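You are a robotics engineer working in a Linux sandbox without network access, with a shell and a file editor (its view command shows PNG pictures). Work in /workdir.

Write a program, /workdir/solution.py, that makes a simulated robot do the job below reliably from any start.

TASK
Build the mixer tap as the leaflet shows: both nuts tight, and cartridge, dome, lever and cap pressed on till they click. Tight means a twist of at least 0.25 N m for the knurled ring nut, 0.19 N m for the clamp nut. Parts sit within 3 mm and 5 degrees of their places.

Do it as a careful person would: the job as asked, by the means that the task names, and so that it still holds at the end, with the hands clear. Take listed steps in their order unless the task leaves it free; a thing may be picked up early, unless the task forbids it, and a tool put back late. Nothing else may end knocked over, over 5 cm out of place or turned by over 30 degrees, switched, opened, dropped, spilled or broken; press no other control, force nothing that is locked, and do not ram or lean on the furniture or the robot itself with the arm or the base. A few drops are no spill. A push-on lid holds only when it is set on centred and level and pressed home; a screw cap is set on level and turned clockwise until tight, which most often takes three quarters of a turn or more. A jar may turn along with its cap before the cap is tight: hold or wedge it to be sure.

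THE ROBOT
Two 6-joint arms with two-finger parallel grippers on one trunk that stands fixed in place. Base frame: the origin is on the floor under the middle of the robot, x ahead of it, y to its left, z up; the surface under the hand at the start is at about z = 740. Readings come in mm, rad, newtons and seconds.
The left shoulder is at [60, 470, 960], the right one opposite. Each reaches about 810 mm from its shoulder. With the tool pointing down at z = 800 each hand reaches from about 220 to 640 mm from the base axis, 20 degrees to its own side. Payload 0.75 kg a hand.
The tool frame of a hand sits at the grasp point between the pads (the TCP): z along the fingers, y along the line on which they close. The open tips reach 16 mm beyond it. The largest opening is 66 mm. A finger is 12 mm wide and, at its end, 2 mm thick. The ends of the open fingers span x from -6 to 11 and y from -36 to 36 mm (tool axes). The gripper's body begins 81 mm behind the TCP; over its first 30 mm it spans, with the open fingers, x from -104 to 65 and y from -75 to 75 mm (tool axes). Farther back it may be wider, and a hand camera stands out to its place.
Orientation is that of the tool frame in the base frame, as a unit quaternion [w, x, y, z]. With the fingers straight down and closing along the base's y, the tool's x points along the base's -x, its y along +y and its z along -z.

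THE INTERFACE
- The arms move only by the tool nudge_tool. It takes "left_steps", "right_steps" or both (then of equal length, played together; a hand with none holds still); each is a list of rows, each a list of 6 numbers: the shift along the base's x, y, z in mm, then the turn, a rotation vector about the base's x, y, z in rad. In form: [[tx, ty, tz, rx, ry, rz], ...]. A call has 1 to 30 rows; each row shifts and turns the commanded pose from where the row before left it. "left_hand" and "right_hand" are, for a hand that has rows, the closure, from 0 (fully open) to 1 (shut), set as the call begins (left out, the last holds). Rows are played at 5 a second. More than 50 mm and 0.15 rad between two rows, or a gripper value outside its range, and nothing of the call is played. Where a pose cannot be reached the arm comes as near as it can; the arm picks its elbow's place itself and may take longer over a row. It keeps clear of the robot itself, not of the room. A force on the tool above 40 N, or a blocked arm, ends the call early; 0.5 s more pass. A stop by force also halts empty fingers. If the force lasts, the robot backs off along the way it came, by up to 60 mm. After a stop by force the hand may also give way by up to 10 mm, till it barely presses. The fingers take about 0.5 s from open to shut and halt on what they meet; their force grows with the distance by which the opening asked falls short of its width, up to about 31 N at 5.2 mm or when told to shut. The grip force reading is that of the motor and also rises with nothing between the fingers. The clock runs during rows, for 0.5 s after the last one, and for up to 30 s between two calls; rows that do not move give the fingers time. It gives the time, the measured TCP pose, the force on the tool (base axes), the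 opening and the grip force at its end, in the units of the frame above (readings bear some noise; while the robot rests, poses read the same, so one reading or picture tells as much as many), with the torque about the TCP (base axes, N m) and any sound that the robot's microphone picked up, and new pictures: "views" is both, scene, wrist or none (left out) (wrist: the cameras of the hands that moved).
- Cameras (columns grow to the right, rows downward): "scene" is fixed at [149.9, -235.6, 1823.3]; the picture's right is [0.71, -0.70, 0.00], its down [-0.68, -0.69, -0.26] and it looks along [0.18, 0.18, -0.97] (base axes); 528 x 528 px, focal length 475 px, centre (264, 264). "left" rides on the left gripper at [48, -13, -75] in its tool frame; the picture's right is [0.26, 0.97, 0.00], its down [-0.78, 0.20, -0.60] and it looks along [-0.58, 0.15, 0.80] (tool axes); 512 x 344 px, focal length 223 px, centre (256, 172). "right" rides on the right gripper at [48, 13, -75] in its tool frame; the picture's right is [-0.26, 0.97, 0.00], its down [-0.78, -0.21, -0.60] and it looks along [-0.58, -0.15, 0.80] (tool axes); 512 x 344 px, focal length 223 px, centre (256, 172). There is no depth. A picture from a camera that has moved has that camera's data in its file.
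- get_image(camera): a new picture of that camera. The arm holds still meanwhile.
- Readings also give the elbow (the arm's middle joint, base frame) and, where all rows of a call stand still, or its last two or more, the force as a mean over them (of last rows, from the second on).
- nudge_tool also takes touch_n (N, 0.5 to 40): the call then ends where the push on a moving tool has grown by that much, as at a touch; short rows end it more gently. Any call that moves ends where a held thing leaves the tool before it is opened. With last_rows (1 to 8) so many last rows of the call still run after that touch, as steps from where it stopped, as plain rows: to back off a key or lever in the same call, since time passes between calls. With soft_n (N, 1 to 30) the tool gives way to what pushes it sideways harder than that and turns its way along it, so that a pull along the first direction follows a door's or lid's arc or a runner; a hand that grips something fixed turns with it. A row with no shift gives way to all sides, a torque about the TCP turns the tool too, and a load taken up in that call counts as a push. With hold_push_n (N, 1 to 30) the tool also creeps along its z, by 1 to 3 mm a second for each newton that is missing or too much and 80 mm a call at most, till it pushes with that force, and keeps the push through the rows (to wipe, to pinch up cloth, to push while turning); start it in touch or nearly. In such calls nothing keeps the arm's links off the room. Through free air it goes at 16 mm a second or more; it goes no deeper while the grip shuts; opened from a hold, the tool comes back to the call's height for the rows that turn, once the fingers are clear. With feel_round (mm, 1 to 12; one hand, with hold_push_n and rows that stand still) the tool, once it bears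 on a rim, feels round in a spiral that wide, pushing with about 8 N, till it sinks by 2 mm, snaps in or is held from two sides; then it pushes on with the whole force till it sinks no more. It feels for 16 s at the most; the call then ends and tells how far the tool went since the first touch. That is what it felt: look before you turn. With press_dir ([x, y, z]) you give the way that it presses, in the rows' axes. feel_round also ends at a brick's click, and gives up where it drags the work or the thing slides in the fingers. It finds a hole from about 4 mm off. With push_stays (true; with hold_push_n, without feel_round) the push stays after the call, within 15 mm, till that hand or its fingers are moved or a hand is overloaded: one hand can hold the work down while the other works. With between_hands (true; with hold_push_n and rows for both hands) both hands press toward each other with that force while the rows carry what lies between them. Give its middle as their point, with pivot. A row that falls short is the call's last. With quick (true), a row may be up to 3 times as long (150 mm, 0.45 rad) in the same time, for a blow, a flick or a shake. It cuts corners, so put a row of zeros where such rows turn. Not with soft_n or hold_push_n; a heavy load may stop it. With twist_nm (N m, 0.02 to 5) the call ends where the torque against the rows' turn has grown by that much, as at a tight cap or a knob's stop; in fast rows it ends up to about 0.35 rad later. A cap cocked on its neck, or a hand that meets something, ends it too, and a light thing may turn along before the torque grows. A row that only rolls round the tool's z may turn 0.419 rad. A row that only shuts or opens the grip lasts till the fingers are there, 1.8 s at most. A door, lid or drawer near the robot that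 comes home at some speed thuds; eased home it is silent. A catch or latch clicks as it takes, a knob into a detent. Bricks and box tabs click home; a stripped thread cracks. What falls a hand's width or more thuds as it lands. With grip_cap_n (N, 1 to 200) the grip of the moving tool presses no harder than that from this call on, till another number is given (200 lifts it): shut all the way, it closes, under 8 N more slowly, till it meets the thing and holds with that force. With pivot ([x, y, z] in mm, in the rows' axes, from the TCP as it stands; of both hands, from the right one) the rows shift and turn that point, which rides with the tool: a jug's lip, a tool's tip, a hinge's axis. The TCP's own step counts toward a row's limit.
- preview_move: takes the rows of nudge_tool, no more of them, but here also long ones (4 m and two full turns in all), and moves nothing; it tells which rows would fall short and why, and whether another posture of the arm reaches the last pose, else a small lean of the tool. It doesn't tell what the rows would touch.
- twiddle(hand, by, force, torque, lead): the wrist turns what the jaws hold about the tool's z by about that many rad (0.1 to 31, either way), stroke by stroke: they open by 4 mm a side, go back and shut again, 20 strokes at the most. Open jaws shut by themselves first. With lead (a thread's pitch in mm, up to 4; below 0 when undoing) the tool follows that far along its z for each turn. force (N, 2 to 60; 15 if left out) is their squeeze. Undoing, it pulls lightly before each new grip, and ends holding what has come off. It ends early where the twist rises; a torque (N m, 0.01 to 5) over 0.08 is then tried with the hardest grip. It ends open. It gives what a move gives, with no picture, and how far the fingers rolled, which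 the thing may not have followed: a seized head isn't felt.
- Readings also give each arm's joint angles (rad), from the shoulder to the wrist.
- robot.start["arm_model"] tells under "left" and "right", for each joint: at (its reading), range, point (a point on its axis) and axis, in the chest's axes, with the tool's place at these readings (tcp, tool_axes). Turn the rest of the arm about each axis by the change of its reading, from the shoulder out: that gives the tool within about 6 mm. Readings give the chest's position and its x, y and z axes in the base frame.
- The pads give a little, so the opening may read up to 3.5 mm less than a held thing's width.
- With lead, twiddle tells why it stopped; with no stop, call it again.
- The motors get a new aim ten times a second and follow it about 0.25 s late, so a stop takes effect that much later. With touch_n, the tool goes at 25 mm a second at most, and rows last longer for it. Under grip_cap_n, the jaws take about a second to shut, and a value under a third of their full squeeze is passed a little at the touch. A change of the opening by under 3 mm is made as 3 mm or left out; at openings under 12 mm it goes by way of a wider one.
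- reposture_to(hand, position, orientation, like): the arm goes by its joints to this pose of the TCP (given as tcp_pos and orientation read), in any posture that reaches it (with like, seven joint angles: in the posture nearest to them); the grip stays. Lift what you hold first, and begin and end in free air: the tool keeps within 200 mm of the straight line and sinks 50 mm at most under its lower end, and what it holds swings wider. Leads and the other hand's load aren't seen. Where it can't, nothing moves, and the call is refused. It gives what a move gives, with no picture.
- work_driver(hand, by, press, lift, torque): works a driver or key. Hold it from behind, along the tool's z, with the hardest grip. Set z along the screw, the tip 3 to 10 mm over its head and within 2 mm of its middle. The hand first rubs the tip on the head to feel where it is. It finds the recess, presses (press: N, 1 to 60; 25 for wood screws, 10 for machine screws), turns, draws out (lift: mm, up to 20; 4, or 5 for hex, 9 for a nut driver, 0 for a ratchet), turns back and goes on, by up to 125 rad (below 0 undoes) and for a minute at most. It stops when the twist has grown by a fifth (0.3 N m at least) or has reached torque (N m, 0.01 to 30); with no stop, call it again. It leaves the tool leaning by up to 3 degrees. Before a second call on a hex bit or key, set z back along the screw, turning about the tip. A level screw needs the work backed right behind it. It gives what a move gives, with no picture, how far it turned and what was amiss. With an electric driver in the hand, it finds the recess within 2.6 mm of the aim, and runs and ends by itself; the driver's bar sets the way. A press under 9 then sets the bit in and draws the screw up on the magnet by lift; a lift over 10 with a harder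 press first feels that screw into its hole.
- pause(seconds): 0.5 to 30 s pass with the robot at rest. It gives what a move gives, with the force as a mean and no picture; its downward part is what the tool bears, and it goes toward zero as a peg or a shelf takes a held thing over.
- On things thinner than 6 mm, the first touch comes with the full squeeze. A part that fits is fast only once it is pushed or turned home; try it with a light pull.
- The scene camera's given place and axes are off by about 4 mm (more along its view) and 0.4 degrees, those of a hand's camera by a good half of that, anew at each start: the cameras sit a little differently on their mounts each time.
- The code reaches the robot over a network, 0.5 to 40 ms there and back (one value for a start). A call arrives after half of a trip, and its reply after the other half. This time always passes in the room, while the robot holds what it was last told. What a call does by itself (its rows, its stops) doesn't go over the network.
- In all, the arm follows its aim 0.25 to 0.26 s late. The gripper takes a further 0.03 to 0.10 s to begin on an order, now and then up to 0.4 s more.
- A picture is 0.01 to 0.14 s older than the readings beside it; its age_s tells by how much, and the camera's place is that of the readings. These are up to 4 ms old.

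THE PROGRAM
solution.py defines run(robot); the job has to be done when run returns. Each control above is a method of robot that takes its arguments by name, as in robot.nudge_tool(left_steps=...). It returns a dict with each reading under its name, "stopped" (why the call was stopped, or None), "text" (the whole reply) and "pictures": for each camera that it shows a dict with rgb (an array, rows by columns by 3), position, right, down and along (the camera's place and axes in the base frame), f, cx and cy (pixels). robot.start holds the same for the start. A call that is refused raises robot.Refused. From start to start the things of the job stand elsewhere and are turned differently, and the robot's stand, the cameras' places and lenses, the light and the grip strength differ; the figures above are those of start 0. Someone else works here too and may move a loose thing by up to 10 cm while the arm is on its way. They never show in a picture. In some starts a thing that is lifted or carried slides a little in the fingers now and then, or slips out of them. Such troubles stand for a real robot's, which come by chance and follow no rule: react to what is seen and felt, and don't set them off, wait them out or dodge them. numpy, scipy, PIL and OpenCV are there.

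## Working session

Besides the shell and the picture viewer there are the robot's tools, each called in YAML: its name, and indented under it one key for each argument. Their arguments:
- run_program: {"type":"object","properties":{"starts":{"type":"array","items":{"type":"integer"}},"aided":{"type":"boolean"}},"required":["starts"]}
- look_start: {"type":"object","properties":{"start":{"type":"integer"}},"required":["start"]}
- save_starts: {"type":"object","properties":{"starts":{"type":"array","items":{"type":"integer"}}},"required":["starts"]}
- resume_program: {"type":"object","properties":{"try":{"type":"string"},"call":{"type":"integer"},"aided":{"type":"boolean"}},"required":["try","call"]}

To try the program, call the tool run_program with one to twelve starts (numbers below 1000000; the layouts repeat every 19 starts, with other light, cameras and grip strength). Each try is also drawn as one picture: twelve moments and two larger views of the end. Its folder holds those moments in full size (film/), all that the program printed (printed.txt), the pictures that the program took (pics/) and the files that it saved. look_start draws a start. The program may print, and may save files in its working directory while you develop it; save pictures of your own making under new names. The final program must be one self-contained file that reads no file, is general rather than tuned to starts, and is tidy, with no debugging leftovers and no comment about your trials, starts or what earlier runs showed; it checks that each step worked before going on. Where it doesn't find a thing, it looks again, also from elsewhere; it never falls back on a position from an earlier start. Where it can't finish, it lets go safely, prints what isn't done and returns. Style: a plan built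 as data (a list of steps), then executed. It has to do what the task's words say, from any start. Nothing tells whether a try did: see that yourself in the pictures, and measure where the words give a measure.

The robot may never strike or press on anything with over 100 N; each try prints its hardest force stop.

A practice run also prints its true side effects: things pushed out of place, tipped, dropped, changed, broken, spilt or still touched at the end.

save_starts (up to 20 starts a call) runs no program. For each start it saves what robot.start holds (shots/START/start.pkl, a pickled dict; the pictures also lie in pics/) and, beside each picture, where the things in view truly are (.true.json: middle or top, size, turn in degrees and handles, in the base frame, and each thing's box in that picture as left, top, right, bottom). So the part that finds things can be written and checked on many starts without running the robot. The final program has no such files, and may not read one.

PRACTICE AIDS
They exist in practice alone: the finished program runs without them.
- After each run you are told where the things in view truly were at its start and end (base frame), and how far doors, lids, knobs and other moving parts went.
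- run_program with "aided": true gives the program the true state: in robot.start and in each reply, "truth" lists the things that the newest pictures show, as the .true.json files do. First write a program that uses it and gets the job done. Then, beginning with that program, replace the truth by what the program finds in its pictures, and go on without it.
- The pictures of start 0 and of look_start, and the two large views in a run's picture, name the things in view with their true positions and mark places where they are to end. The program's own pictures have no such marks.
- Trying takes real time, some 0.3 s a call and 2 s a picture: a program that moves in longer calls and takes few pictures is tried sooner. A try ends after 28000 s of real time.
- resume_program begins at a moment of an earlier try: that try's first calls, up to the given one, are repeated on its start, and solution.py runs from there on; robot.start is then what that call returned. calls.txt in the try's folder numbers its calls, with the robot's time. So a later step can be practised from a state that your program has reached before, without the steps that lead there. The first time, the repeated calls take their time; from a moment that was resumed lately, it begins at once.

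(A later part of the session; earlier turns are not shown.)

```bash
cd /workdir; ls -la src dev; wc -l src/*.py
```

```text
dev:
total 140
drwxr-xr-x 3 agent agent  4096 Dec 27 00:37 .
drwxr-xr-x 8 agent agent  4096 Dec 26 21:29 ..
drwxr-xr-x 2 agent agent  4096 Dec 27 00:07 __pycache__
-rw-r--r-- 1 agent agent   296 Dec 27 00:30 all.sh
-rw-r--r-- 1 agent agent  1240 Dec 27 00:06 b0.py
-rw-r--r-- 1 agent agent  8321 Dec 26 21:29 ba.py
-rw-r--r-- 1 agent agent  3047 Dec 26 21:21 cal0.py
-rw-r--r-- 1 agent agent  4024 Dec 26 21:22 cal1.py
-rw-r--r-- 1 agent agent  3526 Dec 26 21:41 cal2.py
-rw-r--r-- 1 agent agent  2287 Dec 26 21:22 geo0.py
-rw-r--r-- 1 agent agent  1053 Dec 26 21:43 k0.py
-rw-r--r-- 1 agent agent   790 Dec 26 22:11 k1.py
-rw-r--r-- 1 agent agent   738 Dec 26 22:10 k2.py
-rw-r--r-- 1 agent agent  1065 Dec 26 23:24 k3.py
-rw-r--r-- 1 agent agent  2058 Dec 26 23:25 k4.py
-rw-r--r-- 1 agent agent  1621 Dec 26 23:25 k5.py
-rw-r--r-- 1 agent agent  1576 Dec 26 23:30 k6.py
-rw-r--r-- 1 agent agent  1224 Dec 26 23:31 k7.py
-rw-r--r-- 1 agent agent  3603 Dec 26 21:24 lib0.py
-rw-r--r-- 1 agent agent   737 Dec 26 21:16 mont.py
-rw-r--r-- 1 agent agent   744 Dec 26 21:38 plot.py
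-rw-r--r-- 1 agent agent  1975 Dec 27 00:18 s0.py
-rw-r--r-- 1 agent agent   789 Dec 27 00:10 s1.py
-rw-r--r-- 1 agent agent   615 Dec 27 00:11 s2.py
-rw-r--r-- 1 agent agent  2650 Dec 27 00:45 s3.py
-rw-r--r-- 1 agent agent   820 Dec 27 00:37 s4.py
-rw-r--r-- 1 agent agent   172 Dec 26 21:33 src.py
-rw-r--r-- 1 agent agent  1163 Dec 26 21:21 tr.py
-rw-r--r-- 1 agent agent  3877 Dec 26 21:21 v0.py
-rw-r--r-- 1 agent agent 12303 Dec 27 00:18 x.py

src:
total 112
drwxr-xr-x 2 agent agent  4096 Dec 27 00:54 .
drwxr-xr-x 8 agent agent  4096 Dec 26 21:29 ..
-rw-r--r-- 1 agent agent  2408 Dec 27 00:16 a_base.py
-rw-r--r-- 1 agent agent  7397 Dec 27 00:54 b_shapes.py
-rw-r--r-- 1 agent agent  4719 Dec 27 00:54 c_models.py
-rw-r--r-- 1 agent agent  6412 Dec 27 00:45 d_vision.py
-rw-r--r-- 1 agent agent  4601 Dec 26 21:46 e_kin.py
-rw-r--r-- 1 agent agent  5066 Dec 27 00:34 f_fit.py
-rw-r--r-- 1 agent agent 10577 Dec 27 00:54 g_arm.py
-rw-r--r-- 1 agent agent  4232 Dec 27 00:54 h_space.py
-rw-r--r-- 1 agent agent 12917 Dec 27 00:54 i_find.py
-rw-r--r-- 1 agent agent  4769 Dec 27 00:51 j_grasp.py
-rw-r--r-- 1 agent agent 15820 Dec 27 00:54 k_bench.py
   94 src/a_base.py
  177 src/b_shapes.py
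   59 src/c_models.py
  116 src/d_vision.py
   91 src/e_kin.py
   95 src/f_fit.py
  215 src/g_arm.py
   84 src/h_space.py
  218 src/i_find.py
  113 src/j_grasp.py
  288 src/k_bench.py
 1550 total
```

```bash
cd /workdir; cat src/a_base.py src/b_shapes.py src/c_models.py
```

```text
import functools
import itertools
import math
from dataclasses import dataclass

import cv2
import numpy as np
from scipy.spatial.transform import Rotation

X, Y, Z = np.eye(3)
DOWN = np.diag([-1.0, 1.0, -1.0])   # fingers straight down, closing along the base's y
HANDS = ("left", "right")


class Trouble(Exception):
    """A step did not work out."""


# ---------------------------------------------------------------- geometry

def turn(vector):
    return cv2.Rodrigues(np.asarray(vector, float))[0]


def turn_of(matrix):
    return Rotation.from_matrix(matrix).as_rotvec()


def about(axis, degrees):
    return turn(unit(axis) * math.radians(degrees))


def unit(v):
    v = np.asarray(v, float)
    return v / (np.linalg.norm(v, axis=-1, keepdims=True) + 1e-12)


def norm(v):
    return np.linalg.norm(v, axis=-1)


def angle(a, b):
    return math.degrees(math.acos(np.clip(unit(a) @ unit(b), -1, 1)))


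def bearing(v):
    return math.degrees(math.atan2(v[1], v[0]))


def wrap(degrees):
    return (degrees + 180) % 360 - 180


def swing(a, b):
    """The least rotation that takes direction a to direction b."""
    axis = np.cross(a, b)
    if norm(axis) < 1e-9:
        axis = np.cross(a, X if abs(unit(a)[0]) < 0.9 else Y)
    return about(axis, angle(a, b))


class Pose:
    """A place p (mm) and axes R; poses compose with @, and calling one maps points."""

    def __init__(self, p=(0, 0, 0), R=np.eye(3)):
        self.p, self.R = np.array(p, float), np.array(R, float)

    def __call__(self, points):
        return np.asarray(points, float) @ self.R.T + self.p

    def __matmul__(self, other):
        return Pose(self(other.p), self.R @ other.R)

    @property
    def inv(self):
        return Pose(-self.p @ self.R, self.R.T)

    @property
    def z(self):
        return self.R[:, 2]

    def shifted(self, shift):
        return Pose(self.p + shift, self.R)

    def turned(self, rotation, pivot=None):
        pivot = self.p if pivot is None else np.asarray(pivot, float)
        return Pose(rotation @ (self.p - pivot) + pivot, rotation @ self.R)

    def toward(self, other, share):
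        return Pose(self.p + (other.p - self.p) * share, turn(turn_of(other.R @ self.R.T) * share) @ self.R)

    def gap(self, other):
        """Distance (mm) and angle (degrees) to another pose."""
        return norm(other.p - self.p), math.degrees(norm(turn_of(other.R @ self.R.T)))


# ---------------------------------------------------------------- shapes

# How a surface differs in colour from what lies beside it; ANY takes an edge of either sense.
BRIGHT = unit([1, 1, 1])
DARK = -BRIGHT
RED = unit([1, -0.6, -0.4])
BRASS = unit([0.7, 0.15, -0.85])
BLUE = unit([-0.7, -0.15, 0.85])
WOOD = unit([1, 0.3, -0.4])
METAL = np.array([12, -12, 0])   # lighter or darker, but less green than the board and the table
ANY = np.zeros(3)
IN, OUT, TOP, FOOT = -1, 1, 1, -1
SKYLINE, CREASE, FLANK = 0, 1, 2


def wire(centres, tangents, side, face, radius, tint, kind, step):
    """Samples of a rounded edge between two faces with the normals `side` and `face`."""
    rows = np.zeros((len(centres), 18))
    for k, part in enumerate((centres, tangents, side, face, tint)):
        rows[:, 3 * k:3 * k + 3] = part
    rows[:, 15:] = radius, kind, step
    return rows


def rim(r, z, side, face, tint, kind=SKYLINE, radius=0.0):
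    """A circular edge about the z axis. A SKYLINE shows only as an outline, a CREASE always."""
    t = np.linspace(0, 2 * np.pi, int(max(r * 2.2, 20)), endpoint=False)
    out = np.c_[np.cos(t), np.sin(t), 0 * t]
    centres = out * (r - side * radius) + Z * (z - face * radius)
    return [wire(centres, np.cross(Z, out), side * out, face * Z, radius, tint, kind, r * t[1])]


def line(a, b, side, face, tint, kind=SKYLINE, radius=0.0, step=3.0):
    a, b = np.array(a, float), np.array(b, float)
    count = max(2, round(norm(b - a) / step))
    centres = a + np.outer((np.arange(count) + 0.5) / count, b - a)
    if kind != FLANK:
        centres -= radius * (side + face)
    return [wire(centres, unit(b - a), side, face, radius, tint, kind, norm(b - a) / count)]


def flanks(a, b, r, tint):
    """The two straight outlines of a cylinder."""
    return line(a, b, 0 * X, 0 * X, tint, FLANK, r) + line(b, a, 0 * X, 0 * X, tint, FLANK, r)


def posed(wires, pose):
    return [np.c_[pose(rows[:, :3]), (rows[:, 3:12].reshape(-1, 3) @ pose.R.T).reshape(-1, 9), rows[:, 12:]] for rows in wires]


def faint(wires):
    """Edges of chrome that mirrors what it stands on count for less."""
    return [rows * np.r_[np.ones(17), 0.25] for rows in wires]


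def frame(block, tint, radius=0.0, step=3.0, top=SKYLINE, foot=True):
    """The level edges of a block."""
    wires, low, high = [], block.low, block.high
    for along, across in ((0, 1), (1, 0)):
        for side, edge in ((-1, low), (1, high)):
            for face, z, kind in [(TOP, high[2], top)] + foot * [(FOOT, low[2], SKYLINE)]:
                a, b = np.array([0, 0, z], float), np.array([0, 0, z], float)
                a[across] = b[across] = edge[across]
                a[along], b[along] = low[along] + 1.5, high[along] - 1.5
                wires += line(a, b, side * np.eye(3)[across], face * Z, tint, kind, radius, step)
    return wires


def steps(first, last, step):
    return np.linspace(first, last, int(np.max(np.abs(np.subtract(last, first))) / step) + 2)


def grid(*axes):
    return np.stack(np.meshgrid(*axes, indexing="ij"), -1).reshape(-1, len(axes))


class Tube:
    """A hollow or full cylinder about the z axis of a pose."""

    def __init__(self, inner, outer, foot, top, pose=Pose()):
        self.inner, self.outer, self.foot, self.top, self.pose, self.back = inner, outer, foot, top, pose, pose.inv

    def hides(self, points, eye):
        points, eye = self.back(points), self.back(eye)
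        ray = unit(eye - points) + 1e-9
        ends = (np.array([self.foot + 0.6, self.top - 0.6])[:, None] - points[:, 2]) / ray[:, 2]
        near, far = np.maximum(ends.min(0), 0.5), np.minimum(ends.max(0), norm(eye - points))
        closest = -(points * ray)[:, :2].sum(1) / (ray[:, :2] ** 2).sum(1)
        r = [norm(points[:, :2] + ray[:, :2] * t[:, None]) for t in (near, far, np.clip(closest, near, far))]
        return (near < far) & (r[2] < self.outer - 0.6) & (np.maximum(r[0], r[1]) > self.inner + 0.6)

    def depth(self, points):
        points = self.back(points)
        r, z = norm(points[..., :2]), points[..., 2]
        return np.min([self.outer - r, r - (self.inner or -99), z - self.foot, self.top - z], axis=0)

    def surface(self, step):
        circles = [(self.outer, z) for z in steps(self.foot, self.top, step)]
        circles += [(r, z) for r in steps(self.inner, self.outer, step)[:-1] for z in (self.foot, self.top)]
        return self.pose([(r * math.cos(t), r * math.sin(t), z) for r, z in circles
                          for t in steps(0, 2 * np.pi, step / (r + step))[1:]])


def rod(a, b, r):
    return Tube(0, r, 0, norm(np.subtract(b, a)), Pose(a, swing(Z, np.subtract(b, a))))


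class Block:
    def __init__(self, low, high):
        self.low, self.high = np.array(low, float), np.array(high, float)

    def hides(self, points, eye):
        ends = (np.array([self.low + 0.9, self.high - 0.9])[:, None] - points) / (unit(eye - points) + 1e-9)
        return np.maximum(ends.min(0).max(1), 0.5) < np.minimum(ends.max(0).min(1), norm(eye - points))

    def depth(self, points):
        return np.minimum(points - self.low, self.high - points).min(-1)

    def surface(self, step):
        points = grid(*(steps(a, b, step) for a, b in zip(self.low, self.high)))
        return points[self.depth(points) < 1e-6]


class Shape:
    """The edges by which a thing is known, the solids that it is made of, and its centre of mass."""

    def __init__(self, wires, solids, centre=(0, 0, 0)):
        self.wires, self.solids, self.centre = np.concatenate(wires), solids, np.array(centre, float)

    @staticmethod
    def beside(wires, points, ways):
        """Points just off the outline. What shows of a chrome cylinder is narrower than it is."""
        return points + ways * (0.5 + 0.25 * wires[:, 15:16] * (wires[:, 16:17] == FLANK))

    def hides(self, points, eye):
        """Which points (in this shape's frame) lie behind it, as seen from the eye."""
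        return np.any([solid.hides(points, eye) for solid in self.solids], axis=0)

    def depth(self, points):
        """How deep points lie inside it."""
        return np.max([solid.depth(points) for solid in self.solids], axis=0)

    @functools.cache
    def surface(self, step):
        points = np.concatenate([solid.surface(step) for solid in self.solids])
        return points[self.depth(points) < 0.5]

    def radius(self):
        return norm(self.surface(4) - self.centre).max()


def outline(wires, eye):
    """Where the wires show from the eye (or from many eyes): points, outward ways, and which show."""
    centre, tangent, side, face = (wires[:, 3 * k:3 * k + 3] for k in range(4))
    radius, kind = wires[:, 15:16], wires[:, 16]
    sight = eye[..., None, :] - centre
    out = unit(np.cross(tangent, sight))
    on_side, on_face = (sight * side).sum(-1) > 0, (sight * face).sum(-1) > 0
    skyline, crease = on_side != on_face, on_side & on_face & (kind == CREASE)
    way = np.where(crease[..., None], side, side + face)
    out = np.where((out * way).sum(-1, keepdims=True) < 0, -out, out)
    points = centre + radius * np.where(crease[..., None], 0.7 * (side + face), out)
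    return points, out, skyline | crease | (kind == FLANK)


@dataclass(eq=False)
class Thing:
    name: str
    shape: Shape
    pose: Pose

    @property
    def centre(self):
        return self.pose(self.shape.centre)


# ---------------------------------------------------------------- the board and the tap's parts
# Each part's frame has its origin in the middle of its foot and z up, as it sits on the tap.

TABLE_Z, BOARD_Z = 740.0, 756.0
SLAB = Block((-105, -340, -16), (105, 340, 0))
RAILS = [Block((x - 34, y + dy - 3.5, 0), (x + 34, y + dy + 3.5, 7))
         for x, y in ((-50, 125), (-50, 210), (50, 210)) for dy in (-12, 12)]
RESTS = [Block((46, -325, 0), (78, -293, 21)), Block((-81, -301, 0), (-55, -283, 14))]
BOARD = Shape(frame(SLAB, DARK, 2.5, 8) + sum((frame(b, WOOD, 0.5) for b in RAILS + RESTS), []), [SLAB] + RAILS + RESTS)
PLATE = Block((-60, -75, 0), (60, 75, 14))
PIPE = np.array([(-27, 0, 27.5), (-202, 0, 50.3)])

SHAPES = {
    "body": Shape(frame(PLATE, BRIGHT, 1.0, 5, CREASE, False) + flanks((0, 0, 16), (0, 0, 100), 22, BRASS)
                  + rim(17.7, 127.6, IN, TOP, ANY, CREASE) + rim(20.2, 127.6, OUT, TOP, BRASS),
                  [PLATE, Tube(0, 22, 14, 97), Tube(17.7, 22, 97, 112), Tube(17.7, 20.2, 112, 128)], (0, 0, 20)),
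    "base seal": Shape(rim(28, 5, OUT, TOP, DARK, radius=0.8) + rim(28, 0, OUT, FOOT, DARK, radius=0.8)
                       + rim(23, 5, IN, TOP, DARK, radius=1.2) + rim(23, 0, IN, FOOT, DARK, radius=1.2),
                       [Tube(23, 28, 0, 5)], (0, 0, 2.5)),
    "base ring": Shape(rim(22.7, 12, IN, TOP, METAL, CREASE) + rim(29.5, 10, OUT, TOP, METAL, CREASE),
                       [Tube(22.7, 29.5, 0, 10), Tube(22.7, 27, 10, 12)], (0, 0, 5.5)),
    "slide ring": Shape(rim(27.5, 7, OUT, TOP, BRIGHT) + rim(27.4, 0.2, OUT, FOOT, BRIGHT)
                        + rim(23, 6.7, IN, TOP, BRIGHT) + rim(23.1, 0.8, IN, FOOT, BRIGHT),
                        [Tube(23, 27.5, 0, 7)], (0, 0, 3.5)),
    "spout": Shape(rim(22.6, 55.5, IN, TOP, METAL, CREASE) + rim(28, 55.7, OUT, TOP, METAL, CREASE)
                   + faint(rim(28, 0, OUT, FOOT, ANY, CREASE) + rim(22.6, 0, IN, FOOT, ANY, CREASE))
                   + flanks((0, 0, 2), (0, 0, 54), 23, METAL) + flanks(*PIPE, 9.5, METAL)
                   + posed(rim(11.3, 0, OUT, TOP, METAL), Pose(PIPE[1], swing(Z, PIPE[1] - PIPE[0])))
                   + flanks((-186, 0, 36), (-186, 0, 22), 10, ANY),
                   [Tube(22.6, 28, 0, 56), rod(*PIPE, 11.5), rod((-186, 0, 46), (-186, 0, 21), 11.5)], (-60, 0, 33)),
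    "ring nut": Shape(rim(23, 11.7, IN, TOP, METAL, CREASE) + rim(27.9, 11.7, OUT, TOP, METAL, CREASE),
                      [Tube(23, 27.9, 0, 12)], (0, 0, 6)),
    "cartridge": Shape(flanks((0, 0, 2), (0, 0, 36), 17.5, BLUE) + rim(17.5, 0.5, OUT, FOOT, BLUE, radius=1)
                       + rim(17.5, 36.8, OUT, TOP, BLUE, radius=1) + rim(12, 49.7, OUT, TOP, BRIGHT, radius=1)
                       + flanks((0, 0, 40), (0, 0, 49), 12, BRIGHT)
                       + flanks((0, 0, 53), (0, 0, 67), 4.4, BRASS) + rim(4.4, 68.5, OUT, TOP, BRASS),
                       [Tube(0, 17.5, 0, 38), Tube(0, 12, 38, 50.5), Tube(0, 4.4, 50.5, 69)], (0, 0, 24)),
    "clamp nut": Shape(rim(24.7, 20.3, OUT, TOP, BRASS, CREASE, 1) + rim(12.3, 21, IN, TOP, BRASS, CREASE)
                       + rim(24.5, 0.3, OUT, FOOT, BRASS, CREASE) + rim(21, 0, IN, FOOT, BRASS, CREASE),
                       [Tube(21, 24.5, 0, 18), Tube(12.3, 24.5, 18, 21)], (0, 0, 13)),
    "limiter ring": Shape(rim(16, 8, OUT, TOP, RED) + rim(15.7, 0, OUT, FOOT, RED)
                          + rim(12.3, 8, IN, TOP, RED) + rim(12.7, 0.6, IN, FOOT, RED), [Tube(12.4, 16, 0, 8)], (0, 0, 4)),
    "dome": Shape(rim(16.4, 32, IN, TOP, METAL, CREASE) + rim(28, 24.8, OUT, TOP, METAL, CREASE)
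                  + faint(rim(28, 0, OUT, FOOT, ANY, CREASE) + rim(25, 0, IN, FOOT, ANY, CREASE)),
                  [Tube(25, 28, 0, 25), Tube(16.4, 25, 25, 28), Tube(16.4, 20, 28, 32)], (0, 0, 17)),
    "lever": Shape(rim(21.9, 19.5, OUT, TOP, METAL, CREASE) + rim(7.8, 25.7, OUT, TOP, ANY, CREASE)
                   + faint(rim(22, 0, OUT, FOOT, ANY, CREASE))
                   + line((-25, 9, 19.6), (-108, 9, 19.6), Y, Z, METAL, CREASE)
                   + line((-25, -9, 19.6), (-108, -9, 19.6), -Y, Z, METAL, CREASE)
                   + line((-110, -8, 19.6), (-110, 8, 19.6), -X, Z, METAL, CREASE),
                   [Tube(0, 22, 0, 20), Tube(0, 7.8, 20, 27), Block((-110, -9, 14), (-20, 9, 20))], (-16, 0, 12)),
    "cap": Shape(rim(12.1, 10.2, OUT, TOP, DARK, radius=1) + rim(12, 0, OUT, FOOT, DARK)
                 + rim(8.6, 0, IN, FOOT, ANY, CREASE) + flanks((0, 0, 1), (0, 0, 9), 12, DARK),
                 [Tube(8.6, 12, 0, 7), Tube(0, 12, 7, 10.5)], (0, 0, 6)),
}
POINTED = ("spout", "lever")      # the other parts are round
EITHER_WAY_UP = ("base seal", "slide ring", "ring nut", "limiter ring")
```

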